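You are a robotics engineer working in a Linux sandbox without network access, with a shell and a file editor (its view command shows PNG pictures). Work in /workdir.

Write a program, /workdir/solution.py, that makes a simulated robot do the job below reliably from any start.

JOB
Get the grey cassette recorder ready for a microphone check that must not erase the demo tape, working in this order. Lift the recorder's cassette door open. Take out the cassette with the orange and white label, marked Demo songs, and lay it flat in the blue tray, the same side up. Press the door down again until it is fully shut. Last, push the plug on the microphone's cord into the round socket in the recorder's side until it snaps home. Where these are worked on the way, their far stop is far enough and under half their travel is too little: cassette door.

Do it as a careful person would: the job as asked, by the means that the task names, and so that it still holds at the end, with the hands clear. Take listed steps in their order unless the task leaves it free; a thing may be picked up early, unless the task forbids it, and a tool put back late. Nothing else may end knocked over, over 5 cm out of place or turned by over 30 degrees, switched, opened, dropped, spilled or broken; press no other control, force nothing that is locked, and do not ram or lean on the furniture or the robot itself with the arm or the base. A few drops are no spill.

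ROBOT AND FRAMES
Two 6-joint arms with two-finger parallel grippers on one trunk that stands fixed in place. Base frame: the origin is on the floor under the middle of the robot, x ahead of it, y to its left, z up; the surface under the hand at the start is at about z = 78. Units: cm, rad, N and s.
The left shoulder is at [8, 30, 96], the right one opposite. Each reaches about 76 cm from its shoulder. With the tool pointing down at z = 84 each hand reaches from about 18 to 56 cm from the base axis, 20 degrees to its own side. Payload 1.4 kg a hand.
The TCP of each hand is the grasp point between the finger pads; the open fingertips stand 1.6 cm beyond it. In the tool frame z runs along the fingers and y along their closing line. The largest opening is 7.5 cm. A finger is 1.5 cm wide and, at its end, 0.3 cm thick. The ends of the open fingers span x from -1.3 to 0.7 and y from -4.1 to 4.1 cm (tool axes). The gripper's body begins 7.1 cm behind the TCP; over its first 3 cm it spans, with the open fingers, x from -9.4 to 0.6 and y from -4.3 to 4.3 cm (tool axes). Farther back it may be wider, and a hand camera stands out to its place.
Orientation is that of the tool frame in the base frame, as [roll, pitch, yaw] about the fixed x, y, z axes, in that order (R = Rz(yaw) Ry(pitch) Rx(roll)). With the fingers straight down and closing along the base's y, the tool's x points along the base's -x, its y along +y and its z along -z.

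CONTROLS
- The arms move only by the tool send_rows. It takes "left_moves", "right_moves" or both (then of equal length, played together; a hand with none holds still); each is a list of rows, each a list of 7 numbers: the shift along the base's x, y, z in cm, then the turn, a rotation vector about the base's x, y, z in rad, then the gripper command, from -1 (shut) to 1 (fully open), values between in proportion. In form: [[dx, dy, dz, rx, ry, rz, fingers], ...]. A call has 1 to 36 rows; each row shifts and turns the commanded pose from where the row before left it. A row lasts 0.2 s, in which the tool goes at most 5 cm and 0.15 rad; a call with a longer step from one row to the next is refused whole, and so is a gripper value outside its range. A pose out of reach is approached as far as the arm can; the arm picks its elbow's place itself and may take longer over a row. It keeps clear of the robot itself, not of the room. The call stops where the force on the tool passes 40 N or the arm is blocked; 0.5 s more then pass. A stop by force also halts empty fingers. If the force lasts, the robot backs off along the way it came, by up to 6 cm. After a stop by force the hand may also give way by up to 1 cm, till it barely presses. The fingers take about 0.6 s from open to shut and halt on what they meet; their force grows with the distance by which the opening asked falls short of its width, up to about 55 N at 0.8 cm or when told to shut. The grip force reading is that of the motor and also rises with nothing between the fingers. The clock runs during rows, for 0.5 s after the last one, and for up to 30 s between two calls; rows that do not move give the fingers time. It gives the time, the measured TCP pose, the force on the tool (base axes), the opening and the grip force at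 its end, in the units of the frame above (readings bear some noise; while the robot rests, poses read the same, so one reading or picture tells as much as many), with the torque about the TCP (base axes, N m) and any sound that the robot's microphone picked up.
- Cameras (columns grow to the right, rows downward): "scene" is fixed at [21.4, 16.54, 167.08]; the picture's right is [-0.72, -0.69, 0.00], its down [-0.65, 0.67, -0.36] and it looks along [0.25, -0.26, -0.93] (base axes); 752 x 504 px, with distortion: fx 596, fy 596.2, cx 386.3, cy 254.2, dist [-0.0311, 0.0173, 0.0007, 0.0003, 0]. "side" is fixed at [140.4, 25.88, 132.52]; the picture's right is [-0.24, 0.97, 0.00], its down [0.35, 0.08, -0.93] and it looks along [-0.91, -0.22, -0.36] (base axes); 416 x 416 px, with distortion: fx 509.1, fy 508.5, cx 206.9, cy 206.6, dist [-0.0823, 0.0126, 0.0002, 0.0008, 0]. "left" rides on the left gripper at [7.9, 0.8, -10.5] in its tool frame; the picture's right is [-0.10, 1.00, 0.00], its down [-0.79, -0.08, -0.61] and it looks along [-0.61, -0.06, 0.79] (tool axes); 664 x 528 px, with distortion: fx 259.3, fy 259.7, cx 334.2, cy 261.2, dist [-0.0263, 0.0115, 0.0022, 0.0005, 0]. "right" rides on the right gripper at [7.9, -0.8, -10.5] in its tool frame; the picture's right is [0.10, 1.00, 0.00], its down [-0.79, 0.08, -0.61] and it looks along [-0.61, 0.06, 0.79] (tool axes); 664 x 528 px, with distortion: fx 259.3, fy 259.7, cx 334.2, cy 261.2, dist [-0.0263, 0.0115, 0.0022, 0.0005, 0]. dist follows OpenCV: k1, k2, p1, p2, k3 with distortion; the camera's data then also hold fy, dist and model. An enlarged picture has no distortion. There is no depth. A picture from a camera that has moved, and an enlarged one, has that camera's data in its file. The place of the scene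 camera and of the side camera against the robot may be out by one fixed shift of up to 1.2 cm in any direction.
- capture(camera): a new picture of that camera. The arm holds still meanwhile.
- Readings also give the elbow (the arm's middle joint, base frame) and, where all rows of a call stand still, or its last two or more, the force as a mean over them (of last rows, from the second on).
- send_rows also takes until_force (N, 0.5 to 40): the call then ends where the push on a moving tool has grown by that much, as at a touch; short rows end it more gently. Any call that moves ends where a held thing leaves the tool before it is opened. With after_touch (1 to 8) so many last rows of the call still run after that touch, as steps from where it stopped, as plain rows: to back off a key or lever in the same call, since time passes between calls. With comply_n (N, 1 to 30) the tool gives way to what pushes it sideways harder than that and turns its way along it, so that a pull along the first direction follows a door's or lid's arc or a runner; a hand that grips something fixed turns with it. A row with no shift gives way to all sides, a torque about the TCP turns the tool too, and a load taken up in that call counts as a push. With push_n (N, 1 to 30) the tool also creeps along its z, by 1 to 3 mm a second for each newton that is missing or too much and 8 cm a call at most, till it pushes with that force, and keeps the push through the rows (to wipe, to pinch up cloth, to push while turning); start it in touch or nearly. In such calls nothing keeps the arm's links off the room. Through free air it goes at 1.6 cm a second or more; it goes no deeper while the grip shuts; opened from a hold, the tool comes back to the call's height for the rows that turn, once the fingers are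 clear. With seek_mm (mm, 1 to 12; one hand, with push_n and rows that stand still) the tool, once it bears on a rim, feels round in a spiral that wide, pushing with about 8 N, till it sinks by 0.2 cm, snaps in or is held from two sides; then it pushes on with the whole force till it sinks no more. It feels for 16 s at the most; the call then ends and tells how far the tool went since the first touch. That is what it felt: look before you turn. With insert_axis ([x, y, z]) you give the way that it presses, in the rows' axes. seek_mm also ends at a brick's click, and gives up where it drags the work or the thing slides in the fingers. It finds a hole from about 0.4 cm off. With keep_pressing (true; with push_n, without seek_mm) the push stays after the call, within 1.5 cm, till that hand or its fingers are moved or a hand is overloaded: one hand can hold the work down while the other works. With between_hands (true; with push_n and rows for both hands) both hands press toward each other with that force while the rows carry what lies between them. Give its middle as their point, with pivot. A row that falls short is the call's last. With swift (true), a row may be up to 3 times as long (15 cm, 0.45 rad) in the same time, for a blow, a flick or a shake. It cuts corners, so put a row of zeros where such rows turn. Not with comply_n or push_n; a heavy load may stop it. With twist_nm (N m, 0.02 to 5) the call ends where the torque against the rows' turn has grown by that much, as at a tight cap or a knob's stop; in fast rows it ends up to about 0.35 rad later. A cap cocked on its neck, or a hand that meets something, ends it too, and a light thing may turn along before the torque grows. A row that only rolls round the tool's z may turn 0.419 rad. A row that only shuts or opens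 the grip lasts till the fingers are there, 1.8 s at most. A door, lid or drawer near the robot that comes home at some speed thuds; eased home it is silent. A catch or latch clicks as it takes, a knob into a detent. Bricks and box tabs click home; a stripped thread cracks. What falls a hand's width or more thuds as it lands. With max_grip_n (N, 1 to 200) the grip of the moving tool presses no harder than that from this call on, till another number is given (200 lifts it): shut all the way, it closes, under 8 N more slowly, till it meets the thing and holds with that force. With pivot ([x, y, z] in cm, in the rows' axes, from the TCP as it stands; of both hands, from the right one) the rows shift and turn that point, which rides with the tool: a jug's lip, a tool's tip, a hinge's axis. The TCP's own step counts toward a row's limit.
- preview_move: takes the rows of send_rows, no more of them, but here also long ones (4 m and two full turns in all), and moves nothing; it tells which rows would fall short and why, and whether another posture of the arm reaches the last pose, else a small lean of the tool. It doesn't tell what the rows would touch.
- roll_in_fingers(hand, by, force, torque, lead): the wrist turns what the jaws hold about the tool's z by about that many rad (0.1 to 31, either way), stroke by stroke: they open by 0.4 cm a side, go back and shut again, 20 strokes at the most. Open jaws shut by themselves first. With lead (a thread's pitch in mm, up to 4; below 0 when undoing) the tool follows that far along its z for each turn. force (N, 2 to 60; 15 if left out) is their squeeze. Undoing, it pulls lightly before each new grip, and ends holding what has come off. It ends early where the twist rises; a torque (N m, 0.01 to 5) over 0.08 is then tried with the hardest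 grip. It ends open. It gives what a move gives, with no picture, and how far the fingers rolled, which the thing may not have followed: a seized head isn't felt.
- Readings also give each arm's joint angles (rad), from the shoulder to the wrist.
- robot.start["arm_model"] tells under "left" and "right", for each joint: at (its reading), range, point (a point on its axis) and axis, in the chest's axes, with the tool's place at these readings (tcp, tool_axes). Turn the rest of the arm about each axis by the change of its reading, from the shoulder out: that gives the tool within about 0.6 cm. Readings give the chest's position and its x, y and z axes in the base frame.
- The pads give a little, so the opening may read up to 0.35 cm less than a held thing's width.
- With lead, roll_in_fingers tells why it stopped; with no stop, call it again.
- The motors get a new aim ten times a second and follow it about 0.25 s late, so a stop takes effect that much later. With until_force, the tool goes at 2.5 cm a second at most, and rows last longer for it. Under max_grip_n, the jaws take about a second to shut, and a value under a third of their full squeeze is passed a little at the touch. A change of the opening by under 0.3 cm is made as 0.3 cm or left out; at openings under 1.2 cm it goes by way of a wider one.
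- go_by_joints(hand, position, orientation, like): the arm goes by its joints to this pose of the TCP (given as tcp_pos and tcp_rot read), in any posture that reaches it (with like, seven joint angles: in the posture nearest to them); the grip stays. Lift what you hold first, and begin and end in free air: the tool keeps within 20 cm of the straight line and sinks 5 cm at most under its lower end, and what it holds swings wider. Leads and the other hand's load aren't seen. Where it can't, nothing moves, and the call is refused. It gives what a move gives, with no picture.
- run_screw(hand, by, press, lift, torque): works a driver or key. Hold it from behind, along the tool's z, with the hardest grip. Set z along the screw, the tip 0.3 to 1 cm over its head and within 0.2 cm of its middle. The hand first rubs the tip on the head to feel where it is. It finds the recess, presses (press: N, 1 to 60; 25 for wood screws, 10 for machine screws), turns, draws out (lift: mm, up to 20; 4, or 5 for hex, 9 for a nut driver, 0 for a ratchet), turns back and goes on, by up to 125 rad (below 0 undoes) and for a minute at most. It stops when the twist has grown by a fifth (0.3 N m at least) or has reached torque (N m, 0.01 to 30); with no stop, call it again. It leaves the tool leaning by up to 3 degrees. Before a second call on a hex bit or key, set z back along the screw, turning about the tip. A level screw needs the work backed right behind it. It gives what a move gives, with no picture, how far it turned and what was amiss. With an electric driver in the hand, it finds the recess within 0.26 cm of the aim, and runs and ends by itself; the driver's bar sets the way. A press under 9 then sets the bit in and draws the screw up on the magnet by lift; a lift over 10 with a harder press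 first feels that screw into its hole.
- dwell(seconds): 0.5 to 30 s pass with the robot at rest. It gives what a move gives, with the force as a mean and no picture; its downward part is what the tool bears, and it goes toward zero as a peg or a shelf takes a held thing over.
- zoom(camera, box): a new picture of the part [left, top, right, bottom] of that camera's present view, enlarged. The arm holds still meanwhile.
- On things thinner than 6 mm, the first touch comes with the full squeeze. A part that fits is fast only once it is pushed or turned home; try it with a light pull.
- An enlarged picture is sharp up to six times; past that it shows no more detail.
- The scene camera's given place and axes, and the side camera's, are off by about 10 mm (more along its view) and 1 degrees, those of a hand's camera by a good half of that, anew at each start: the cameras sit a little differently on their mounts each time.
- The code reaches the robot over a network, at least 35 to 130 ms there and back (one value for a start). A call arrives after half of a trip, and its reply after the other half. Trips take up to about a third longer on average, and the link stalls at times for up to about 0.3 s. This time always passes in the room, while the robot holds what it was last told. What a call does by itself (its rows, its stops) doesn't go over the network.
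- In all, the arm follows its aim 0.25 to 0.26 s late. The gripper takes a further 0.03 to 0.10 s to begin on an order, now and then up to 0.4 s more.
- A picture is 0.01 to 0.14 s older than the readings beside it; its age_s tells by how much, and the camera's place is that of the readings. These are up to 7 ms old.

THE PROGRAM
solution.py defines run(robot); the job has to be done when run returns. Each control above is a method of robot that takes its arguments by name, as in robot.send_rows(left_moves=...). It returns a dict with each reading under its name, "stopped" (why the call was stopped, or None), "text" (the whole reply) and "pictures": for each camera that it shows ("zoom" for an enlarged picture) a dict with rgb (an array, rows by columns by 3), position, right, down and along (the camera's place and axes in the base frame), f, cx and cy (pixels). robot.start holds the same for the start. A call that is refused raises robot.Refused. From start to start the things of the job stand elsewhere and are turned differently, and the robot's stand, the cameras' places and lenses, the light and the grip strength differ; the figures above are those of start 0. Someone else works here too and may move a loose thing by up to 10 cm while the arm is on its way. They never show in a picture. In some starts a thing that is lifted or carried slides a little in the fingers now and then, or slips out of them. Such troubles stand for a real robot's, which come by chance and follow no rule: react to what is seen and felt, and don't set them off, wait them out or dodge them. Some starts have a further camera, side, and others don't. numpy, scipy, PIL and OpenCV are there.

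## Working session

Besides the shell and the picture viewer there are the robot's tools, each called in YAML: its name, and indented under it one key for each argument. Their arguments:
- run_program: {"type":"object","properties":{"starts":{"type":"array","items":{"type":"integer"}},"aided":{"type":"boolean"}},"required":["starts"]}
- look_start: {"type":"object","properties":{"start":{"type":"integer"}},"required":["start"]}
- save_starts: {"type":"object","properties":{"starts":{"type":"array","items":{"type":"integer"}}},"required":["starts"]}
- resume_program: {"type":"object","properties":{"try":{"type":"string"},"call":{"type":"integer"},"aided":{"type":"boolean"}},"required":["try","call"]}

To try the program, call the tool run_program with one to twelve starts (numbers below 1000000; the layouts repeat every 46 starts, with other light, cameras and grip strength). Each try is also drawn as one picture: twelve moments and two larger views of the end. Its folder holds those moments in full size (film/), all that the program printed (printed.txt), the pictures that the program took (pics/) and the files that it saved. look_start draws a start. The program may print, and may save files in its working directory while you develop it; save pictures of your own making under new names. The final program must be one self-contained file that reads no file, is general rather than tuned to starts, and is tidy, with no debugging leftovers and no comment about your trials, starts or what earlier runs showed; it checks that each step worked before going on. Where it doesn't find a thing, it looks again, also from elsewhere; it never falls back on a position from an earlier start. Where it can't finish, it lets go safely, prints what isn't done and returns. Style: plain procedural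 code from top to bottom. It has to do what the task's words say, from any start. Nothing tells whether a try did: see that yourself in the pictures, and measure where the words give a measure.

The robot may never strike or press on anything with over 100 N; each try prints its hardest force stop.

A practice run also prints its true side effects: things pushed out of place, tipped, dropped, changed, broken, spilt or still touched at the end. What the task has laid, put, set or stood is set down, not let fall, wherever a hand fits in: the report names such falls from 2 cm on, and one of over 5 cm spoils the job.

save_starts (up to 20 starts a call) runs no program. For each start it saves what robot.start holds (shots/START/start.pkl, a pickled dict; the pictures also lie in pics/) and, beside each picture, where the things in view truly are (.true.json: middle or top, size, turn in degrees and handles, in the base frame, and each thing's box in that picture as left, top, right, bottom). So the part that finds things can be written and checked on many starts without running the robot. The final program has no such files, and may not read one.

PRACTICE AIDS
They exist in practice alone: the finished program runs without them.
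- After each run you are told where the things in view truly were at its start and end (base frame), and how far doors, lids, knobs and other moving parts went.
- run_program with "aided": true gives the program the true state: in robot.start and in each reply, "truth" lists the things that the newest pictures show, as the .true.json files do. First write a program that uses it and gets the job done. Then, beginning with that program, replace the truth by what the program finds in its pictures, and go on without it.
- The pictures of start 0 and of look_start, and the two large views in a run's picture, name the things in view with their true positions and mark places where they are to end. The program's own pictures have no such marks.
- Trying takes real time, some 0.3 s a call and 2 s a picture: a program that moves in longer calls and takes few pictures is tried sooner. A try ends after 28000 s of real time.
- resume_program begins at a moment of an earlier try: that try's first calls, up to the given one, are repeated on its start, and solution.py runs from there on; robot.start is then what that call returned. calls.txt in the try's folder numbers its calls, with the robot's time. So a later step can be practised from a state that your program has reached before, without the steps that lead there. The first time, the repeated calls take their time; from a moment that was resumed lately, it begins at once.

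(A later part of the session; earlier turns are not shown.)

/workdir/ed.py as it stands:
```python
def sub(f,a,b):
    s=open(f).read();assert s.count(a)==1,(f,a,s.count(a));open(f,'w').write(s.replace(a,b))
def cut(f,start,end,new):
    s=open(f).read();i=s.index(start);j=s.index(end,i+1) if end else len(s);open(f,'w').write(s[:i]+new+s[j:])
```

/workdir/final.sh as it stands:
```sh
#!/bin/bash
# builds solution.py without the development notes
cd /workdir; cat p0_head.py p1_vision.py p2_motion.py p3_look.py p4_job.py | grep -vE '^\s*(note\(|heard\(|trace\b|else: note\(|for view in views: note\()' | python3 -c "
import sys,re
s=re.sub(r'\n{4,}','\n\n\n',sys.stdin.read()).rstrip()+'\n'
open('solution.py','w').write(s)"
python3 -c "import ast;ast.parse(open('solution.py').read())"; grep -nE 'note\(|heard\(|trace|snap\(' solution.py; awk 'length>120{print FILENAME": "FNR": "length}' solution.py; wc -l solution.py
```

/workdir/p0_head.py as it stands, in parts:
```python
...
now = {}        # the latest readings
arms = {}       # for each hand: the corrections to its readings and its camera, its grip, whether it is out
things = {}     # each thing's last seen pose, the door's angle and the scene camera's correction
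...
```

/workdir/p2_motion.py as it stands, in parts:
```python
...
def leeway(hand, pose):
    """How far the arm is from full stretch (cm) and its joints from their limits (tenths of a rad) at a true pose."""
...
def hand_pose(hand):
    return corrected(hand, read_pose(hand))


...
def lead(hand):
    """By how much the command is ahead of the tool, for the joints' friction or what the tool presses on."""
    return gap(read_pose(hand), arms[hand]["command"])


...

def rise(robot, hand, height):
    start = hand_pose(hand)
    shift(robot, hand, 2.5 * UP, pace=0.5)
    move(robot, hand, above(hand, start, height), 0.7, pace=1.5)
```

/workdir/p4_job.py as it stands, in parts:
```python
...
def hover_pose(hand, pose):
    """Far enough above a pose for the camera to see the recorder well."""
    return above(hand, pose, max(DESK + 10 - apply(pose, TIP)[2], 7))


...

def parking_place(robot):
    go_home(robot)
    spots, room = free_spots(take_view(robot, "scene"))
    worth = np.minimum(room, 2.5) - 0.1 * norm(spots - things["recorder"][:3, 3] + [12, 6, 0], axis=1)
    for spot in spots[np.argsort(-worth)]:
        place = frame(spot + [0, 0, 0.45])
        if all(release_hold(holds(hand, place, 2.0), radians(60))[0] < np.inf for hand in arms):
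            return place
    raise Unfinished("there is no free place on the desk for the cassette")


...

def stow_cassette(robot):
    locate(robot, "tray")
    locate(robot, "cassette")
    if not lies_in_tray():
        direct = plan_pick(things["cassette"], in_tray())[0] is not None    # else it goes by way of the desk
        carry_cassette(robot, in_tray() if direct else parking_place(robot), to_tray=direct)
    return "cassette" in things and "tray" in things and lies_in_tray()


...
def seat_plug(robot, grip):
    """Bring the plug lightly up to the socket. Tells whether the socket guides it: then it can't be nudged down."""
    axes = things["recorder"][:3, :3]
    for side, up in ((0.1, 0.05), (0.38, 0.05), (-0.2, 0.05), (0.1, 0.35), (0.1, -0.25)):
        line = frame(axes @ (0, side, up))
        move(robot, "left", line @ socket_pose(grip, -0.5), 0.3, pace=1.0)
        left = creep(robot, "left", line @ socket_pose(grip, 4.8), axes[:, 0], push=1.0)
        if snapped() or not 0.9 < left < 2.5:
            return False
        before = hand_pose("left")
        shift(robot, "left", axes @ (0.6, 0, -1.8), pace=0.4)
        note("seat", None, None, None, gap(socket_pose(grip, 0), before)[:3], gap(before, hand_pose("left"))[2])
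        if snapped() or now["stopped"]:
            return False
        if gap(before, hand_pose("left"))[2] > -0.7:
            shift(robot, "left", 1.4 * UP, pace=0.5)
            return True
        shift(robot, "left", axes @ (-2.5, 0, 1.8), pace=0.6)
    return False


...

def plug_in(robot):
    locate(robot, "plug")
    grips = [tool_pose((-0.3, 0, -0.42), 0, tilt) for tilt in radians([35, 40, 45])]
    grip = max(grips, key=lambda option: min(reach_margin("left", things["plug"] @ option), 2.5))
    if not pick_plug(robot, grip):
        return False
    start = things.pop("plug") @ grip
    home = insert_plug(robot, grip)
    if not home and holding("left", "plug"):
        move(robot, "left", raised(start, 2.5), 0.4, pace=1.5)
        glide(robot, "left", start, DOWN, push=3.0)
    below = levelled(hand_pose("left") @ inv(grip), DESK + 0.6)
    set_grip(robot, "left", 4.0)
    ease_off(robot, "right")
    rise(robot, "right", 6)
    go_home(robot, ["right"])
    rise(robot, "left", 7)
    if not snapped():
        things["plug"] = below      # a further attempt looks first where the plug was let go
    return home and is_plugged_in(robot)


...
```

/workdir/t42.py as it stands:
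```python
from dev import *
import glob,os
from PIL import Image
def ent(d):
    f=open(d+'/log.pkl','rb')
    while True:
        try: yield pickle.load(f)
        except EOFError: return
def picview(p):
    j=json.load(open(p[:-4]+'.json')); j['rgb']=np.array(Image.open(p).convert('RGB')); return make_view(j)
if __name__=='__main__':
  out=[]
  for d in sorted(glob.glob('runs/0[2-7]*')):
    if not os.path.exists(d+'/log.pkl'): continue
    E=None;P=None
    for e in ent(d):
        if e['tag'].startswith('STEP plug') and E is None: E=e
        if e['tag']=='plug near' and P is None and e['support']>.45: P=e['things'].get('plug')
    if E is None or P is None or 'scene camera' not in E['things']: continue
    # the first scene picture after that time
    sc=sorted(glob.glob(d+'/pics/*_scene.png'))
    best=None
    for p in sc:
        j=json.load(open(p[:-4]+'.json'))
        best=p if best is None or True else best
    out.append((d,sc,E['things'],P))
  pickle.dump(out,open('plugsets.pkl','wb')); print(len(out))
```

run_program:
  starts: [66,69,112,59,65,77]

```text
start 66: the program ran to its end; ended at 348 s after 340 calls; force stops 0; side effects: none; picture: runs/078_start66/film.png
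truly, at the start (base frame, cm): cassette door middle [69.0, 2.6, 83.8], turned to -0.0 degrees (shut 0.0, open 100.0); cassette tape middle [69.8, 2.8, 84.5], turned -9.0 degrees; blue battery tray middle [56.8, -17.1, 78.7], turned 48.0 degrees; microphone plug middle [52.2, 5.1, 78.6], turned -100.0 degrees; recorder microphone socket middle [61.5, 2.0, 80.4], turned -90.0 degrees; microphone cord middle [50.6, 24.4, 79.0]; microphone middle [63.6, 47.8, 79.9], turned 145.0 degrees; recorder record button middle [63.9, -5.6, 83.2], slid to -0.0 (shut 0.0, open 0.3); recorder play button middle [67.3, -5.6, 83.2], slid to -0.0 (shut 0.0, open 0.3); metronome catch middle [73.4, 43.4, 81.5], slid to 1.59 (shut 0.0, open 1.6); tempo weight middle [75.4, 41.7, 92.2], slid to 4.0 (shut 0.0, open 8.5); usb stick middle [75.6, -37.5, 78.4], turned 90.0 degrees; recorder mains cord middle [75.9, 19.1, 81.5]; usb stick middle [75.6, -41.0, 78.4], turned 90.0 degrees; metronome pendulum middle [75.3, 44.8, 82.1], turned to 16.8 degrees (shut -36.0, open 36.0); cassette recorder middle [69.0, 5.0, 80.5], turned 0.0 degrees
truly, at the end (base frame, cm): cassette door middle [69.1, 2.6, 83.8], turned to -0.0 degrees (shut 0.0, open 100.0); cassette tape middle [56.8, -16.4, 78.8], turned 48.0 degrees; blue battery tray middle [56.3, -17.0, 78.7], turned 48.0 degrees; microphone plug middle [59.6, 2.0, 80.4], turned -90.0 degrees; recorder microphone socket middle [61.6, 2.0, 80.4], turned -90.0 degrees; microphone cord middle [56.5, 19.8, 78.7]; microphone middle [67.2, 45.0, 79.9], turned -90.0 degrees; metronome catch middle [73.4, 43.4, 81.5], slid to 1.59 (shut 0.0, open 1.6); tempo weight middle [75.4, 41.7, 92.2], slid to 4.0 (shut 0.0, open 8.5); recorder record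 button middle [64.0, -5.6, 83.2], slid to -0.0 (shut 0.0, open 0.3); metronome pendulum middle [75.3, 44.8, 82.1], turned to 16.8 degrees (shut -36.0, open 36.0); usb stick middle [75.6, -37.5, 78.4], turned 90.0 degrees; usb stick middle [75.6, -41.0, 78.4], turned 90.0 degrees; recorder play button middle [67.4, -5.6, 83.2], slid to -0.0 (shut 0.0, open 0.3); rechargeable battery middle [79.0, -32.0, 78.7], turned -180.0 degrees; rechargeable battery middle [79.0, -28.0, 78.7], turned -180.0 degrees
truly, parts that move: cassette door turns from 0 (shut) to 100 (open) degrees: -0 at the start, -0 to 97 on the way, -0 at the end; recorder record button slides from 0 (shut) to 3 (open) mm: -0 at the start, -0 to -0 on the way, -0 at the end; recorder play button slides from 0 (shut) to 3 (open) mm: -0 at the start, -0 to -0 on the way, -0 at the end; metronome catch slides from 0 (shut) to 16 (open) mm: 15.9 at the start, 15.9 to 15.9 on the way, 15.9 at the end; tempo weight slides from 0 (shut) to 85 (open) mm: 40 at the start, 40 to 40 on the way, 40 at the end; metronome pendulum turns from -36 (shut) to 36 (open) degrees: 16.8 at the start, 16.8 to 16.8 on the way, 16.8 at the end; recorder rewind button slides from 0 (shut) to 3 (open) mm: -0 at the start, -0 to -0 on the way, -0 at the end; recorder volume knob turns from 0 (shut) to 270 (open) degrees: 135 at the start, 135 to 135 on the way, 135 at the end

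start 69: the program ran to its end; ended at 390 s after 376 calls; force stops 0; side effects: none; picture: runs/078_start69/film.png
truly, at the start (base frame, cm): cassette door middle [69.0, 2.6, 83.8], turned to -0.0 degrees (shut 0.0, open 100.0); cassette tape middle [67.3, 3.0, 84.5], turned -80.0 degrees; blue battery tray middle [54.6, -24.9, 78.7], turned 111.0 degrees; microphone plug middle [52.2, 5.1, 78.6], turned -100.0 degrees; recorder microphone socket middle [61.5, 2.0, 80.4], turned -90.0 degrees; microphone cord middle [50.6, 24.4, 79.0]; recorder record button middle [63.9, -5.6, 83.2], slid to -0.0 (shut 0.0, open 0.3); recorder play button middle [67.3, -5.6, 83.2], slid to -0.0 (shut 0.0, open 0.3); tempo weight middle [75.4, 41.7, 92.2], slid to 4.0 (shut 0.0, open 8.5); usb stick middle [75.6, -37.5, 78.4], turned 90.0 degrees; recorder mains cord middle [75.9, 19.1, 81.5]; usb stick middle [75.6, -41.0, 78.4], turned 90.0 degrees; metronome pendulum middle [75.3, 44.8, 82.1], turned to 16.8 degrees (shut -36.0, open 36.0); cassette recorder middle [69.0, 5.0, 80.5], turned 0.0 degrees; recorder rewind button middle [70.7, -5.6, 83.2], slid to -0.0 (shut 0.0, open 0.3); rechargeable battery middle [79.0, -28.0, 78.7], turned -180.0 degrees
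truly, at the end (base frame, cm): cassette door middle [69.1, 2.6, 83.8], turned to -0.0 degrees (shut 0.0, open 100.0); cassette tape middle [54.7, -25.0, 78.8], turned -68.0 degrees; blue battery tray middle [54.6, -24.9, 78.7], turned 111.0 degrees; microphone plug middle [59.6, 2.0, 80.4], turned -90.0 degrees; recorder microphone socket middle [61.6, 2.0, 80.4], turned -90.0 degrees; microphone cord middle [56.4, 19.8, 78.7]; recorder record button middle [64.0, -5.6, 83.2], slid to -0.0 (shut 0.0, open 0.3); usb stick middle [75.6, -37.5, 78.4], turned 90.0 degrees; usb stick middle [75.6, -41.0, 78.4], turned 90.0 degrees; recorder play button middle [67.4, -5.6, 83.2], slid to -0.0 (shut 0.0, open 0.3); recorder mains cord middle [75.9, 19.1, 81.5]; rechargeable battery middle [79.0, -32.0, 78.7], turned -180.0 degrees
truly, parts that move: cassette door turns from 0 (shut) to 100 (open) degrees: -0 at the start, -0 to 99.7 on the way, -0 at the end; recorder record button slides from 0 (shut) to 3 (open) mm: -0 at the start, -0 to -0 on the way, -0 at the end; recorder play button slides from 0 (shut) to 3 (open) mm: -0 at the start, -0 to -0 on the way, -0 at the end; tempo weight slides from 0 (shut) to 85 (open) mm: 40 at the start, 40 to 40 on the way, 40 at the end; metronome pendulum turns from -36 (shut) to 36 (open) degrees: 16.8 at the start, 16.8 to 16.8 on the way, 16.8 at the end; recorder rewind button slides from 0 (shut) to 3 (open) mm: -0 at the start, -0 to -0 on the way, -0 at the end; recorder volume knob turns from 0 (shut) to 270 (open) degrees: 135 at the start, 135 to 135 on the way, 135 at the end; recorder stop button slides from 0 (shut) to 3 (open) mm: -0 at the start, -0 to -0 on the way, -0 at the end

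start 112: the program ran to its end; ended at 388 s after 377 calls; force stops 0; side effects: none; picture: runs/078_start112/film.png
truly, at the start (base frame, cm): cassette door middle [69.0, 2.6, 83.8], turned to -0.0 degrees (shut 0.0, open 100.0); cassette tape middle [69.8, 2.8, 84.5], turned -9.0 degrees; blue battery tray middle [56.8, -17.1, 78.7], turned 48.0 degrees; microphone plug middle [52.2, 5.1, 78.6], turned -100.0 degrees; recorder microphone socket middle [61.5, 2.0, 80.4], turned -90.0 degrees; microphone cord middle [50.6, 24.4, 79.0]; microphone middle [63.6, 47.8, 79.9], turned 145.0 degrees; recorder record button middle [63.9, -5.6, 83.2], slid to -0.0 (shut 0.0, open 0.3); metronome catch middle [73.4, 43.4, 81.5], slid to 1.59 (shut 0.0, open 1.6); recorder play button middle [67.3, -5.6, 83.2], slid to -0.0 (shut 0.0, open 0.3); tempo weight middle [75.4, 41.7, 92.2], slid to 4.0 (shut 0.0, open 8.5); usb stick middle [75.6, -37.5, 78.4], turned 90.0 degrees; recorder mains cord middle [75.9, 19.1, 81.5]; metronome pendulum middle [75.3, 44.8, 82.1], turned to 16.8 degrees (shut -36.0, open 36.0); cassette recorder middle [69.0, 5.0, 80.5], turned 0.0 degrees; recorder rewind button middle [70.7, -5.6, 83.2], slid to -0.0 (shut 0.0, open 0.3)
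truly, at the end (base frame, cm): cassette door middle [69.0, 2.6, 83.8], turned to -0.0 degrees (shut 0.0, open 100.0); cassette tape middle [56.6, -16.5, 78.8], turned 48.0 degrees; blue battery tray middle [56.2, -17.0, 78.7], turned 48.0 degrees; microphone plug middle [59.5, 2.0, 80.4], turned -90.0 degrees; recorder microphone socket middle [61.5, 2.0, 80.4], turned -90.0 degrees; microphone cord middle [56.4, 19.9, 78.7]; microphone middle [67.2, 45.1, 79.9], turned -99.0 degrees; metronome catch middle [73.4, 43.4, 81.5], slid to 1.59 (shut 0.0, open 1.6); tempo weight middle [75.4, 41.7, 92.2], slid to 4.0 (shut 0.0, open 8.5); metronome pendulum middle [75.3, 44.8, 82.1], turned to 16.8 degrees (shut -36.0, open 36.0); recorder record button middle [63.9, -5.6, 83.2], slid to -0.0 (shut 0.0, open 0.3); usb stick middle [75.6, -37.5, 78.4], turned 90.0 degrees; usb stick middle [75.6, -41.0, 78.4], turned 90.0 degrees; recorder play button middle [67.3, -5.6, 83.2], slid to -0.0 (shut 0.0, open 0.3); rechargeable battery middle [79.0, -32.0, 78.7], turned -180.0 degrees; recorder mains cord middle [75.9, 19.1, 81.5]
truly, parts that move: cassette door turns from 0 (shut) to 100 (open) degrees: -0 at the start, -0 to 97.8 on the way, -0 at the end; recorder record button slides from 0 (shut) to 3 (open) mm: -0 at the start, -0 to -0 on the way, -0 at the end; metronome catch slides from 0 (shut) to 16 (open) mm: 15.9 at the start, 15.9 to 15.9 on the way, 15.9 at the end; recorder play button slides from 0 (shut) to 3 (open) mm: -0 at the start, -0 to -0 on the way, -0 at the end; tempo weight slides from 0 (shut) to 85 (open) mm: 40 at the start, 40 to 40 on the way, 40 at the end; metronome pendulum turns from -36 (shut) to 36 (open) degrees: 16.8 at the start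, 16.8 to 16.8 on the way, 16.8 at the end; recorder rewind button slides from 0 (shut) to 3 (open) mm: -0 at the start, -0 to -0 on the way, -0 at the end; recorder volume knob turns from 0 (shut) to 270 (open) degrees: 135 at the start, 135 to 135 on the way, 135 at the end

start 59: the program ran to its end; ended at 331 s after 328 calls; force stops 0; side effects: none; picture: runs/078_start59/film.png
truly, at the start (base frame, cm): cassette door middle [54.0, 7.6, 83.8], turned to -0.0 degrees (shut 0.0, open 100.0); cassette tape middle [54.0, 8.0, 84.5], turned 0.0 degrees; blue battery tray middle [51.8, -19.7, 78.7], turned -33.0 degrees; microphone plug middle [37.2, 10.1, 78.6], turned -100.0 degrees; recorder microphone socket middle [46.5, 7.0, 80.4], turned -90.0 degrees; microphone cord middle [35.6, 29.4, 79.0]; recorder mains cord middle [60.9, 24.1, 81.5]; usb stick middle [60.6, -32.5, 78.4], turned 90.0 degrees; usb stick middle [60.6, -36.0, 78.4], turned 90.0 degrees; cassette recorder middle [54.0, 10.0, 80.5], turned 0.0 degrees; rechargeable battery middle [64.0, -27.0, 78.7], turned -180.0 degrees; tempo weight middle [60.4, 46.7, 92.2], slid to 4.0 (shut 0.0, open 8.5); rechargeable battery middle [64.0, -23.0, 78.7], turned -180.0 degrees; metronome catch middle [58.4, 48.4, 81.5], slid to 1.59 (shut 0.0, open 1.6); microphone middle [48.6, 52.8, 79.9], turned 145.0 degrees; rechargeable battery middle [64.0, -20.0, 78.7], turned -180.0 degrees
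truly, at the end (base frame, cm): cassette door middle [54.0, 7.6, 83.8], turned to -0.0 degrees (shut 0.0, open 100.0); cassette tape middle [51.7, -20.1, 78.8], turned -33.0 degrees; blue battery tray middle [51.4, -20.0, 78.7], turned -33.0 degrees; microphone plug middle [44.5, 7.0, 80.4], turned -90.0 degrees; recorder microphone socket middle [46.5, 7.0, 80.4], turned -90.0 degrees; microphone cord middle [41.4, 24.8, 78.7]; usb stick middle [60.6, -32.5, 78.4], turned 90.0 degrees; usb stick middle [60.6, -36.0, 78.4], turned 90.0 degrees; recorder mains cord middle [60.9, 24.1, 81.5]; metronome pendulum middle [60.3, 49.8, 82.1], turned to 16.8 degrees (shut -36.0, open 36.0); rechargeable battery middle [64.0, -27.0, 78.7], turned -180.0 degrees; rechargeable battery middle [64.0, -23.0, 78.7], turned -180.0 degrees; metronome winding key middle [66.5, 42.9, 83.0], turned to -0.0 degrees (shut 0.0, open 360.0); cassette recorder middle [54.0, 10.0, 80.5], turned 0.0 degrees; wooden metronome middle [65.1, 49.9, 88.7], turned -84.0 degrees; rechargeable battery middle [64.0, -20.0, 78.7], turned -180.0 degrees
truly, parts that move: cassette door turns from 0 (shut) to 100 (open) degrees: -0 at the start, -0 to 99 on the way, -0 at the end; tempo weight slides from 0 (shut) to 85 (open) mm: 40 at the start, 40 to 40 on the way, 40 at the end; metronome catch slides from 0 (shut) to 16 (open) mm: 15.9 at the start, 15.9 to 15.9 on the way, 15.9 at the end; recorder record button slides from 0 (shut) to 3 (open) mm: -0 at the start, -0 to -0 on the way, -0 at the end; recorder play button slides from 0 (shut) to 3 (open) mm: -0 at the start, -0 to -0 on the way, -0 at the end; recorder rewind button slides from 0 (shut) to 3 (open) mm: -0 at the start, -0 to -0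 on the way, -0 at the end; recorder volume knob turns from 0 (shut) to 270 (open) degrees: 135 at the start, 135 to 135 on the way, 135 at the end; recorder stop button slides from 0 (shut) to 3 (open) mm: -0 at the start, -0 to -0 on the way, -0 at the end

start 65: the program ran to its end; ended at 328 s after 327 calls; force stops 0; side effects: none; picture: runs/078_start65/film.png
truly, at the start (base frame, cm): cassette door middle [64.0, 7.6, 83.8], turned to -0.0 degrees (shut 0.0, open 100.0); cassette tape middle [66.3, 7.9, 84.5], turned -72.0 degrees; blue battery tray middle [59.5, -15.2, 78.7], turned 148.0 degrees; microphone plug middle [47.2, 10.1, 78.6], turned -100.0 degrees; recorder microphone socket middle [56.5, 7.0, 80.4], turned -90.0 degrees; microphone cord middle [45.6, 29.4, 79.0]; cassette recorder middle [64.0, 10.0, 80.5], turned 0.0 degrees; usb stick middle [70.6, -32.5, 78.4], turned 90.0 degrees; recorder mains cord middle [70.9, 24.1, 81.5]; microphone middle [58.6, 52.8, 79.9], turned 145.0 degrees; usb stick middle [70.6, -36.0, 78.4], turned 90.0 degrees; metronome catch middle [68.4, 48.4, 81.5], slid to 1.59 (shut 0.0, open 1.6); tempo weight middle [70.4, 46.7, 92.2], slid to 4.0 (shut 0.0, open 8.5); recorder record button middle [58.9, -0.6, 83.2], slid to -0.0 (shut 0.0, open 0.3); rechargeable battery middle [74.0, -27.0, 78.7], turned -180.0 degrees; rechargeable battery middle [74.0, -23.0, 78.7], turned -180.0 degrees
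truly, at the end (base frame, cm): cassette door middle [64.0, 7.6, 83.8], turned to -0.0 degrees (shut 0.0, open 100.0); cassette tape middle [59.8, -15.4, 78.8], turned -32.0 degrees; blue battery tray middle [59.5, -15.2, 78.7], turned 148.0 degrees; microphone plug middle [54.5, 7.0, 80.4], turned -90.0 degrees; recorder microphone socket middle [56.5, 7.0, 80.4], turned -90.0 degrees; microphone cord middle [51.4, 24.9, 78.7]; microphone middle [62.2, 50.0, 79.9], turned -94.0 degrees; tempo weight middle [70.4, 46.7, 92.2], slid to 4.0 (shut 0.0, open 8.5); metronome catch middle [68.4, 48.4, 81.5], slid to 1.59 (shut 0.0, open 1.6); usb stick middle [70.6, -36.0, 78.4], turned 90.0 degrees; usb stick middle [70.6, -32.5, 78.4], turned 90.0 degrees; recorder mains cord middle [70.9, 24.1, 81.5]; metronome pendulum middle [70.3, 49.8, 82.1], turned to 16.8 degrees (shut -36.0, open 36.0); cassette recorder middle [64.0, 10.0, 80.5], turned 0.0 degrees; rechargeable battery middle [74.0, -27.0, 78.7], turned -180.0 degrees; rechargeable battery middle [74.0, -23.0, 78.7], turned -180.0 degrees
truly, parts that move: cassette door turns from 0 (shut) to 100 (open) degrees: -0 at the start, -0 to 99.3 on the way, -0 at the end; metronome catch slides from 0 (shut) to 16 (open) mm: 15.9 at the start, 15.9 to 15.9 on the way, 15.9 at the end; tempo weight slides from 0 (shut) to 85 (open) mm: 40 at the start, 40 to 40 on the way, 40 at the end; recorder record button slides from 0 (shut) to 3 (open) mm: -0 at the start, -0 to -0 on the way, -0 at the end; recorder play button slides from 0 (shut) to 3 (open) mm: -0 at the start, -0 to -0 on the way, -0 at the end; recorder rewind button slides from 0 (shut) to 3 (open) mm: -0 at the start, -0 to -0 on the way, -0 at the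 end; recorder volume knob turns from 0 (shut) to 270 (open) degrees: 135 at the start, 135 to 135 on the way, 135 at the end; recorder stop button slides from 0 (shut) to 3 (open) mm: -0 at the start, -0 to -0 on the way, -0 at the end

start 77: the program ran to its end; ended at 328 s after 324 calls; force stops 0; side effects: none; picture: runs/078_start77/film.png
truly, at the start (base frame, cm): cassette door middle [54.0, 7.6, 83.8], turned to -0.0 degrees (shut 0.0, open 100.0); cassette tape middle [51.7, 8.2, 84.5], turned -97.0 degrees; blue battery tray middle [49.6, -26.8, 78.7], turned -174.0 degrees; microphone plug middle [37.2, 10.1, 78.6], turned -100.0 degrees; recorder microphone socket middle [46.5, 7.0, 80.4], turned -90.0 degrees; microphone cord middle [35.6, 29.4, 79.0]; recorder mains cord middle [60.9, 24.1, 81.5]; usb stick middle [60.6, -32.5, 78.4], turned 90.0 degrees; usb stick middle [60.6, -36.0, 78.4], turned 90.0 degrees; cassette recorder middle [54.0, 10.0, 80.5], turned 0.0 degrees; rechargeable battery middle [64.0, -27.0, 78.7], turned -180.0 degrees; tempo weight middle [60.4, 46.7, 92.2], slid to 4.0 (shut 0.0, open 8.5); metronome catch middle [58.4, 48.4, 81.5], slid to 1.59 (shut 0.0, open 1.6); rechargeable battery middle [64.0, -23.0, 78.7], turned -180.0 degrees; microphone middle [48.6, 52.8, 79.9], turned 145.0 degrees; rechargeable battery middle [64.0, -20.0, 78.7], turned -180.0 degrees
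truly, at the end (base frame, cm): cassette door middle [54.0, 7.6, 83.8], turned to -0.0 degrees (shut 0.0, open 100.0); cassette tape middle [49.8, -27.3, 78.8], turned 5.0 degrees; blue battery tray middle [49.6, -27.1, 78.7], turned -174.0 degrees; microphone plug middle [44.5, 7.0, 80.4], turned -90.0 degrees; recorder microphone socket middle [46.5, 7.0, 80.4], turned -90.0 degrees; microphone cord middle [41.5, 24.8, 78.7]; usb stick middle [60.6, -32.5, 78.4], turned 90.0 degrees; usb stick middle [60.6, -36.0, 78.4], turned 90.0 degrees; recorder mains cord middle [60.9, 24.1, 81.5]; rechargeable battery middle [64.0, -27.0, 78.7], turned -180.0 degrees; rechargeable battery middle [64.0, -23.0, 78.7], turned -180.0 degrees; rechargeable battery middle [64.0, -20.0, 78.7], turned -180.0 degrees; metronome winding key middle [66.5, 42.9, 83.0], turned to -0.0 degrees (shut 0.0, open 360.0); wooden metronome middle [65.1, 49.9, 88.7], turned -84.0 degrees; cassette recorder middle [54.0, 10.0, 80.5], turned 0.0 degrees; recorder record button middle [48.9, -0.6, 83.2], slid to -0.0 (shut 0.0, open 0.3)
truly, parts that move: cassette door turns from 0 (shut) to 100 (open) degrees: -0 at the start, -0 to 99.7 on the way, -0 at the end; tempo weight slides from 0 (shut) to 85 (open) mm: 40 at the start, 40 to 40 on the way, 40 at the end; metronome catch slides from 0 (shut) to 16 (open) mm: 15.9 at the start, 15.9 to 15.9 on the way, 15.9 at the end; recorder record button slides from 0 (shut) to 3 (open) mm: -0 at the start, -0 to -0 on the way, -0 at the end; recorder play button slides from 0 (shut) to 3 (open) mm: -0 at the start, -0 to -0 on the way, -0 at the end; recorder rewind button slides from 0 (shut) to 3 (open) mm: -0 at the start, -0 to -0 on the way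, -0 at the end; recorder volume knob turns from 0 (shut) to 270 (open) degrees: 135 at the start, 135 to 135 on the way, 135 at the end; recorder stop button slides from 0 (shut) to 3 (open) mm: -0 at the start, -0 to -0 on the way, -0 at the end
```

```bash
cd /workdir && python3 sm.py 078 -s 2>&1 | tail -30
```

```text
078_start112 |3:find |6:clear left60 17:SLID[0.23 0.01 1.42] [  0.2 -20.8  -0. ] |22:open door98 |40:lay right35 tray[0.6 0.  0.1] |59:shut 61:click door0 |67:plug press4N seat[ 3.2   0.07 -0.23]-1.1 seat[ 3.22  0.34 -0.32]-1.0 seat[ 3.05 -0.18  0.04]-0.1 85:snap[-10   6  12] 
     fingers=0.85(0) recorder@s=0.73(2) look=0.48(73) cassette@s=0.15(7) cassette=0.65(21) cassette near=0.57(13) cassette held=0.43(17) tray@s=0.88(41) tray=0.81(50) tray near=0.68(52) plug@s=0.69(68) plug=0.71(70) plug near=0.5(71) socket=0.41(77) pin=0.56(78) plug home=0.35(88)
078_start59 |3:find |6:clear left20 |20:open door100 |38:lay right15 tray[0.2 0.1 0.2] |57:shut 59:click door0 |65:plug press8N seat[ 3.03  0.04 -0.02]-0.1 79:snap[-16   7  15] 
     fingers=0.82(0) recorder@s=0.75(2) look=0.44(53) cassette@s=0.87(7) cassette=0.75(19) cassette near=0.76(44) cassette held=0.7(15) tray@s=0.82(39) tray=0.59(48) tray near=0.51(50) plug@s=0.65(66) plug=0.74(68) plug near=0.63(69) socket=0.5(75) pin=0.49(76) plug home=0.34(82)
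078_start65 |3:find |6:clear left65 |22:open door102 |40:lay right30 tray[0.2 0.  0.1] |59:shut 61:click door0 |67:plug press4N seat[2.86 0.06 0.06]-0.1 81:snap[-20   7  14] 
     fingers=0.83(0) recorder@s=0.73(2) look=0.43(11) cassette@s=0.21(7) cassette=0.75(56) cassette near=0.55(13) cassette held=0.43(16) tray@s=0.92(41) tray=0.79(50) tray near=0.67(52) plug@s=0.67(68) plug=0.71(70) plug near=0.63(71) socket=0.48(77) pin=0.55(78) plug home=0.33(84)
078_start66 |3:find |6:clear left55 |20:open door98 |38:lay right40 tray[ 0.8 -0.   0.1] |57:shut 59:click door0 |65:plug press4N seat[2.78 0.05 0.03]-0.1 79:snap[-19   8  13] 
     fingers=0.85(0) recorder@s=0.71(2) look=0.53(71) cassette@s=0.87(7) cassette=0.7(54) cassette near=0.63(11) cassette held=0.54(15) tray@s=0.81(39) tray=0.8(48) tray near=0.7(50) plug@s=0.69(66) plug=0.71(68) plug near=0.57(69) socket=0.42(75) pin=0.55(76) plug home=0.35(82)
078_start69 |3:find |6:clear left65 |20:open door102 |38:lay right30 tray[0.1 0.  0.1] |57:shut 59:click door0 |65:plug press5N seat[ 3.09  0.15 -0.26]-1.1 seat[ 3.1   0.37 -0.27]-1.1 seat[ 2.9  -0.06  0.03]-0.2 83:snap[-25  11  14] 
     fingers=0.85(0) recorder@s=0.73(2) look=0.0(53) cassette@s=0.83(7) cassette=0.7(19) cassette near=0.56(11) cassette held=0.4(14) tray@s=0.89(39) tray=0.81(48) tray near=0.69(50) plug@s=0.67(66) plug=0.71(68) plug near=0.63(69) socket=0.41(75) pin=0.51(76) plug home=0.32(86)
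078_start77 |3:find |6:clear left15 9:MISSl3.4 |21:open door101 |39:lay right15 tray[ 0.1 -0.2  0.2] |58:shut 60:click door0 |66:plug press7N 79:snap[-22  15  24] seat[ 2.82  0.06 -0.06]-0.2 
     fingers=0.79(1) recorder@s=0.64(2) look=0.43(54) cassette@s=0.87(7) cassette=0.78(55) cassette near=0.69(12) cassette held=0.68(16) tray@s=0.83(40) tray=0.68(49) tray near=0.67(51) plug@s=0.71(67) plug=0.73(69) plug near=0.61(70) socket=0.49(76) pin=0.57(77) plug home=0.31(82)
```

```bash
cd /workdir; python3 lg.py 078_start77 6:21 -f | cut -c1-190; cat > t47.py <<'E'
from t42 import *
L=list(ent('runs/078_start77'))
e=L[9];things.update(e['things']);arms.update(e['arms']);now.update(e['now'])
grip=L[8]['more'][2]
P=hover_pose('left',things['cassette']@grip)
print(P[:3,3],np.round(leeway('left',P),2),np.round(leeway('left',things['cassette']@grip),2),hand_pose('left')[:3,3],np.round(leeway('left',hand_pose('left')),2),lead('left'),now['left_joint angles'])
E
python3 t47.py
```

```text
6 t17.9 STEP clear the door   l:7.50[-3.3, -0.8, -1.6] r:7.50[-7.8, -6.3, -3.1] 
7 t22.3 cassette scene [51.23  7.01 84.55] y-97.2 0.87 l:7.50[-3.1, -1.0, -1.7] r:7.50[-5.5, 1.9, -1.3] 
8 t22.3 plan  left 15.00 [-1.75  0.    1.27] y180.0 l:7.50[-3.1, -1.0, -1.7] r:7.50[-5.5, 1.9, -1.3] 
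9 t31.8 MISS  left [ 3.12 -1.19  0.37] [-2.4 -4.8 -1.3] l:7.50[10.0, -2.4, 3.4] r:7.50[-3.1, 0.9, -0.8] 
10 t31.8 look left [53.46  9.41 77.26] y0.8 0.64 [-0.06 -0.31  0.61] [-0.7 -0.8 -1.1] l:7.50[10.0, -2.4, 3.4] r:7.50[-3.1, 0.9, -0.8] 
11 t31.8 cassette left [51.84  6.72 85.17] y-97.3 0.79 l:7.50[10.0, -2.4, 3.4] r:7.50[-3.1, 0.9, -0.8] 
12 t36.1 cassette near left [51.62  7.15 84.72] y-97.3 0.69 [ 0.22 -0.43  0.45] [-0.5 -0.2 -0. ] l:7.50[-8.8, 2.8, -2.3] r:7.50[-1.7, 0.4, -0.7] 
13 t42.1 creep  [ 0.01 -0.   -0.04] [-0.1  0.1 -0.1] [ 0.59 -0.8   0.51] [ 0.1 -0.8 -3.6] glide/pick_cassette l:7.50[7.7, -3.7, 0.9] r:7.50[-1.7, 0.3, -0.4] 
14 t44.3 gripped   l:6.31[1.3, -0.9, -0.5] r:7.50[-2.1, -0.5, -0.3] 
15 t52.8 cassette held left [39.36  1.68 84.62] y-0.3 0.76 [ 0.15 -0.05  0.03] [-0.1 -0.1 -0.2] l:6.31[0.4, -1.9, 1.3] r:7.50[-0.6, -0.4, 0.1] 
16 t54.3 cassette held left [39.67  1.35 81.78] y-0.5 0.68 [-0.05 -0.02 -0.03] [0.  0.1 0. ] l:6.31[-0.7, 1.0, 1.3] r:7.50[-1.2, 0.1, 0.6] 
17 t65.6 creep  [-0.01  0.05 -0.03] [0.1 0.1 0. ] [ 0.15 -0.64 -0.94] [ 0.4  0.4 -3.4] glide/set_down l:6.31[2.2, -2.1, 5.4] r:7.50[-1.2, 0.0, 0.4] 
18 t71.8 creep  [ 0.01  0.06 -0.74] [0.3 0.1 0.2] [ 0.1  -0.47 -3.15] [ 1.5  0.8 -3.1] glide/set_down l:6.31[-2.2, 3.7, 15.4] r:7.50[-2.3, 1.2, -0.9] 
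19 t78.7 look left [53.48  7.15 78.67] y-0.8 0.66 [ 0.25  1.16 -0.69] [1.6 0.5 0.6] l:6.90[0.0, 0.4, -3.3] r:7.50[-1.0, -0.5, -0.2] 
20 t78.7 cassette left [39.51  3.42 78.48] y-1.3 0.80 l:6.90[0.0, 0.4, -3.3] r:7.50[-1.0, -0.5, -0.2] 
[49.4   9.7  92.83] [3.1  2.52] [2.68 3.41] [46.28 10.89 92.46] [4.18 2.16] [ 0.08 -0.91  0.08 -0.01  0.   -0.07] [0.408, 0.696, 0.0, 1.052, 1.314, 1.269, -1.22]
```

```bash
cd /workdir && python3 - <<'E'
from ed import *
sub('p4_job.py','((0.1, 0.05), (0.38, 0.05), (-0.2, 0.05), (0.1, 0.35), (0.1, -0.25))','((0.1, 0.05), (-0.2, 0.05), (0.38, 0.05), (0.1, 0.35), (0.1, -0.25))')
E
./final.sh; python3 -m pyflakes solution.py; python3 - <<'E'
import ast,re
s=open('/workdir/solution.py').read();t=ast.parse(s)
names=[n.name for n in t.body if isinstance(n,(ast.FunctionDef,ast.ClassDef))]
for n in t.body:
    if isinstance(n,ast.Assign):
        for x in ast.walk(n.targets[0]):
            if isinstance(x,ast.Name): names.append(x.id)
print('used once:',[n for n in names if len(re.findall(r'\b'+n+r'\b',s))<2])
for f in t.body:
    if isinstance(f,ast.FunctionDef):
        st={x.id for x in ast.walk(f) if isinstance(x,ast.Name) and isinstance(x.ctx,ast.Store)}|{a.arg for a in f.args.args}
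        ld={x.id for x in ast.walk(f) if isinstance(x,ast.Name) and isinstance(x.ctx,ast.Load)}
        if st-ld-{'_'}: print(f.name,st-ld-{'_'})
        if not ast.get_docstring(f): print('nodoc',f.name,end='; ')
E
grep -n "#" solution.py | grep -v "^.*# ---" | cut -c1-170; wc -c solution.py
```

```text
366:        coarse = [blur for blur in (12, 8, 6, 4) if blur < max(np.sqrt(np.trace(stiffness)) / 5, 5)]
1417 solution.py
used once: ['run']
nodoc apply; nodoc yaw_of; nodoc wrap; nodoc project; nodoc sample; nodoc find_recorder; nodoc door_is_shut; nodoc find_tray; nodoc raised; nodoc reach_margin; nodoc read_pose; nodoc hand_pose; nodoc go_home; nodoc set_grip; nodoc rise; nodoc take_view; nodoc levelled; nodoc recorder_model; nodoc locate; nodoc holding; nodoc lies_in_well; nodoc lies_on_recorder; nodoc lies_in_tray; nodoc parking_place; nodoc stow_cassette; nodoc plug_in; nodoc run; 19:WORK_AREA = np.array([50.0, 0.0, DESK])     # the middle of what the two arms reach
21:TIP = (0.65, 0.0, 1.45)     # midway between the fingertips' corners on the camera's side (tool frame)
23:# Tints: how a part's colour differs from what surrounds it, as weights on red, green and blue.
27:# Models are lists of rounded boxes: middle, half size of the core, rounding radius, tint.
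28:# A box without a tint only hides what lies behind it.
29:# The recorder's frame lies on the desk under its middle, with the socket towards -x.
40:BODY = (7.5, 12.5)      # half the recorder's footprint
47:# The plug is a row of rods along x, pin ahead: from, to, radius, tint, the ends that show, and at which angles.
54:# One finger's outline as its camera sees it (tool frame, y from the pad), and points for each stretch.
59:# The hand's outermost points (tool frame), each with the room that it needs.
64:# The share of a thing's outline that a picture must show for the thing to count as seen.
67:# The opening of the fingers when they hold a thing.
71:LEANS = (0.0, -0.08, 0.08, -0.16, 0.16)     # sideways leans that gain reach when the cassette is set down
72:SKEWS = 0.07 * np.arange(-4, 5)             # turns against the cassette that the open fingers have room for
74:now = {}        # the latest readings
75:arms = {}       # for each hand: the corrections to its readings and its camera, its grip, whether it is out
76:things = {}     # each thing's last seen pose, the door's angle and the scene camera's correction
77:sounds = []     # what the robot has heard
612:            for other in arms:      # a stop sets both commands back to where the tools are
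655:    unanswered = -1.2       # the joints' friction swallows this much at first
1000:    height = glide(robot, hand, raised(pose, 0.5), DOWN, push=4.0) + 0.5     # firm enough to pivot it level
1139:        direct = plan_pick(things["cassette"], in_tray())[0] is not None    # else it goes by way of the desk
1167:    level = glide(robot, "right", beside, DOWN, push=1.3)      # the fingertip finds the recorder's top by touch
1172:    creep(robot, "right", lever_pose(radians(7), (-1.2, -6.5, 5.55), 3.0), UP, push=5.0)     # until the catch gives
1263:    for push in (5.0, 4.0, 3.0):       # an arm that leads too far counts as blocked and stops pressing
1267:            shift(robot, "right", -0.7 * pose[:3, 2], pace=0.3)     # the fingertips now also pull against the push
1274:    peep = socket_pose(frame((0, 0.3, -0.45)) @ grip, -2.2)     # from here the hole shows clear of pin and fingers
1323:        pressing = arms["right"]["out"] and norm(lead("right")[:3]) > 2.2      # any stop ends the right hand's push
1355:        things["plug"] = below      # a further attempt looks first where the plug was let go
66761 solution.py
python3.13: No module named pyflakes
```

```bash
cd /workdir && python3 - <<'E'
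from ed import *
sub('p4_job.py','def plug_in(robot):\n','def plug_in(robot):\n    """The left hand pushes the plug home, or else lays it back, while the right hand holds the recorder."""\n')
sub('p4_job.py','def stow_cassette(robot):\n','def stow_cassette(robot):\n    """Bring the cassette to the tray. Tells whether it is seen lying in it."""\n')
sub('p4_job.py','def parking_place(robot):\n','def parking_place(robot):\n    """A free place on the desk before the recorder, within reach of both hands."""\n')
sub('p2_motion.py','def rise(robot, hand, height):\n','def rise(robot, hand, height):\n    """Lift the hand, slowly and straight up at first."""\n')
E
./final.sh; cp solution.py final_079.py; sed -n '/^def carry_cassette/,/^def crosses/p;/^def creep/,/^def ease_off/p;/^def run/,$p' solution.py
```

```text
366:        coarse = [blur for blur in (12, 8, 6, 4) if blur < max(np.sqrt(np.trace(stiffness)) / 5, 5)]
1421 solution.py
def creep(robot, hand, target, way, push, force=30.0, aside=None):
    """Creep along a direction up to a pose, steering onto the line through it, or else pressing aside by so
    much a step while the tool keeps to that line. Ends early at a snap, at that force, or where the tool
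    stalls while the command runs on by push. Returns the distance that is left."""
    rest = gap(hand_pose(hand), target)
    left = rest[:3] @ way
    unanswered = -1.2       # the joints' friction swallows this much at first
    while left > 0.04 and unanswered < push:
        advance, before = min(0.3, left + 0.05), left
        steer = (0.6 * (rest[:3] - left * way)).clip(-0.4, 0.4) if aside is None else aside
        play(robot, hand, [np.r_[advance * way + steer, 0.4 * rest[3:].clip(-0.05, 0.05)]])
        rest = gap(hand_pose(hand), target)
        left = rest[:3] @ way
        unanswered = min(unanswered + 0.2, 0) if before - left > 0.4 * advance else unanswered + advance - before + left
        strayed = aside is not None and norm(rest[:3] - left * way) > 0.6
        if now["stopped"] or "snap" in sounds[-1] or strayed or -way @ now[hand + "_contact_force"] > force:
            break
    return left


def ease_off(robot, hand):
def carry_cassette(robot, target, to_tray):
    """One attempt to bring the cassette to the target pose. If it can't go there, it is put back."""
    hand, grip = plan_pick(things["cassette"], target)
    if hand is None:
        drag_cassette(robot)
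        return
    if not pick_cassette(robot, hand, grip):
        things["failed picks"] += 1
        return
    things["failed picks"], start = 0, hand_pose(hand)
    height = 8.5 if crosses_recorder(things.pop("cassette"), target) else 5.0
    rise(robot, hand, 3)
    laid = deliver(robot, hand, squared(grip), target, height, to_tray)
    if laid is not None:
        things["cassette"] = laid
        move(robot, hand, above(hand, hand_pose(hand), 7))
        view = look(robot, hand)
        for name in ("cassette", "tray") if to_tray else ("cassette",):
            recognise(robot, view, name)
    elif holding(hand, "cassette"):
        travel(robot, hand, raised(start, 2.5), height)
        set_down(robot, hand, start)


def crosses_recorder(source, target):
def run(robot):
    steps = [(take_bearings, 3, "find the recorder"),
             (clear_door, 8, "clear the door"),
             (open_door, 5, "open the door"),
             (stow_cassette, 8, "lay the cassette in the tray"),
             (shut_door, 5, "shut the door"),
             (plug_in, 6, "plug the microphone in")]
    now.update(robot.start)
    things.clear()
    sounds.clear()
    things.update({"scene camera": np.eye(4), "door": 0.0, "failed picks": 0})
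    for hand in SHOULDERS:
        arms[hand] = {"shift": np.zeros(3), "turn": np.eye(3), "mount": np.eye(4), "grip": 1.0,
                      "command": read_pose(hand), "out": False, "placed": False}
    try:
        for hand in arms:
            calibrate_camera(robot, hand)
        survey_recorder(robot)
        while steps:
            step, attempts, _ = steps[0]
            for _ in range(attempts):
                if step(robot):
                    break
                survey_recorder(robot)
            else:
                raise Unfinished(f"{attempts} attempts failed")
            del steps[0]
    except (Unfinished, robot.Refused) as trouble:
        print(f"Stopped: {trouble}. Not done: " + ", ".join(name for *_, name in steps) + ".")
    let_go(robot)
```

```bash
cd /workdir && ls -la solution.py final_079.py && cmp solution.py final_079.py && wc -l solution.py && python3 -c "import ast;ast.parse(open('solution.py').read())" && ls | head -80
```

```text
-rw-r--r-- 1 agent agent 67092 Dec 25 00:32 final_079.py
-rw-r--r-- 1 agent agent 67092 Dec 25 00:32 solution.py
1421 solution.py
ba.py
bf.py
build.sh
crop.py
dbg.py
dev.py
doorres.pkl
dump.py
e1.py
e2.py
e3.py
e4.py
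e5.py
e6.py
e7.py
e70.py
e71.py
e72.py
e73.py
e74.py
e8.py
e_base.py
ed.py
er.py
final.sh
final_079.py
kin.py
lg.py
mkres.py
mkset.py
mont.py
ortho.py
p0_head.py
p1_vision.py
p2_motion.py
p3_look.py
p4_job.py
pics
plugsets.pkl
rc.pkl
runs
set.pkl
shots
sm.py
solution.py
start0
summ.py
t1.py
t10.py
t10b.py
t11.py
t12.py
t13.py
t14.py
t15.py
t16.py
t17.py
t18.py
t19.py
t2.py
t20.py
t21.py
t22.py
t23.py
t24.py
t25.py
t26.py
t27.py
t28.py
t29.py
t3.py
t30.py
t31.py
t32.py
t33.py
t34.py
t35.py
t36.py
t37.py
```

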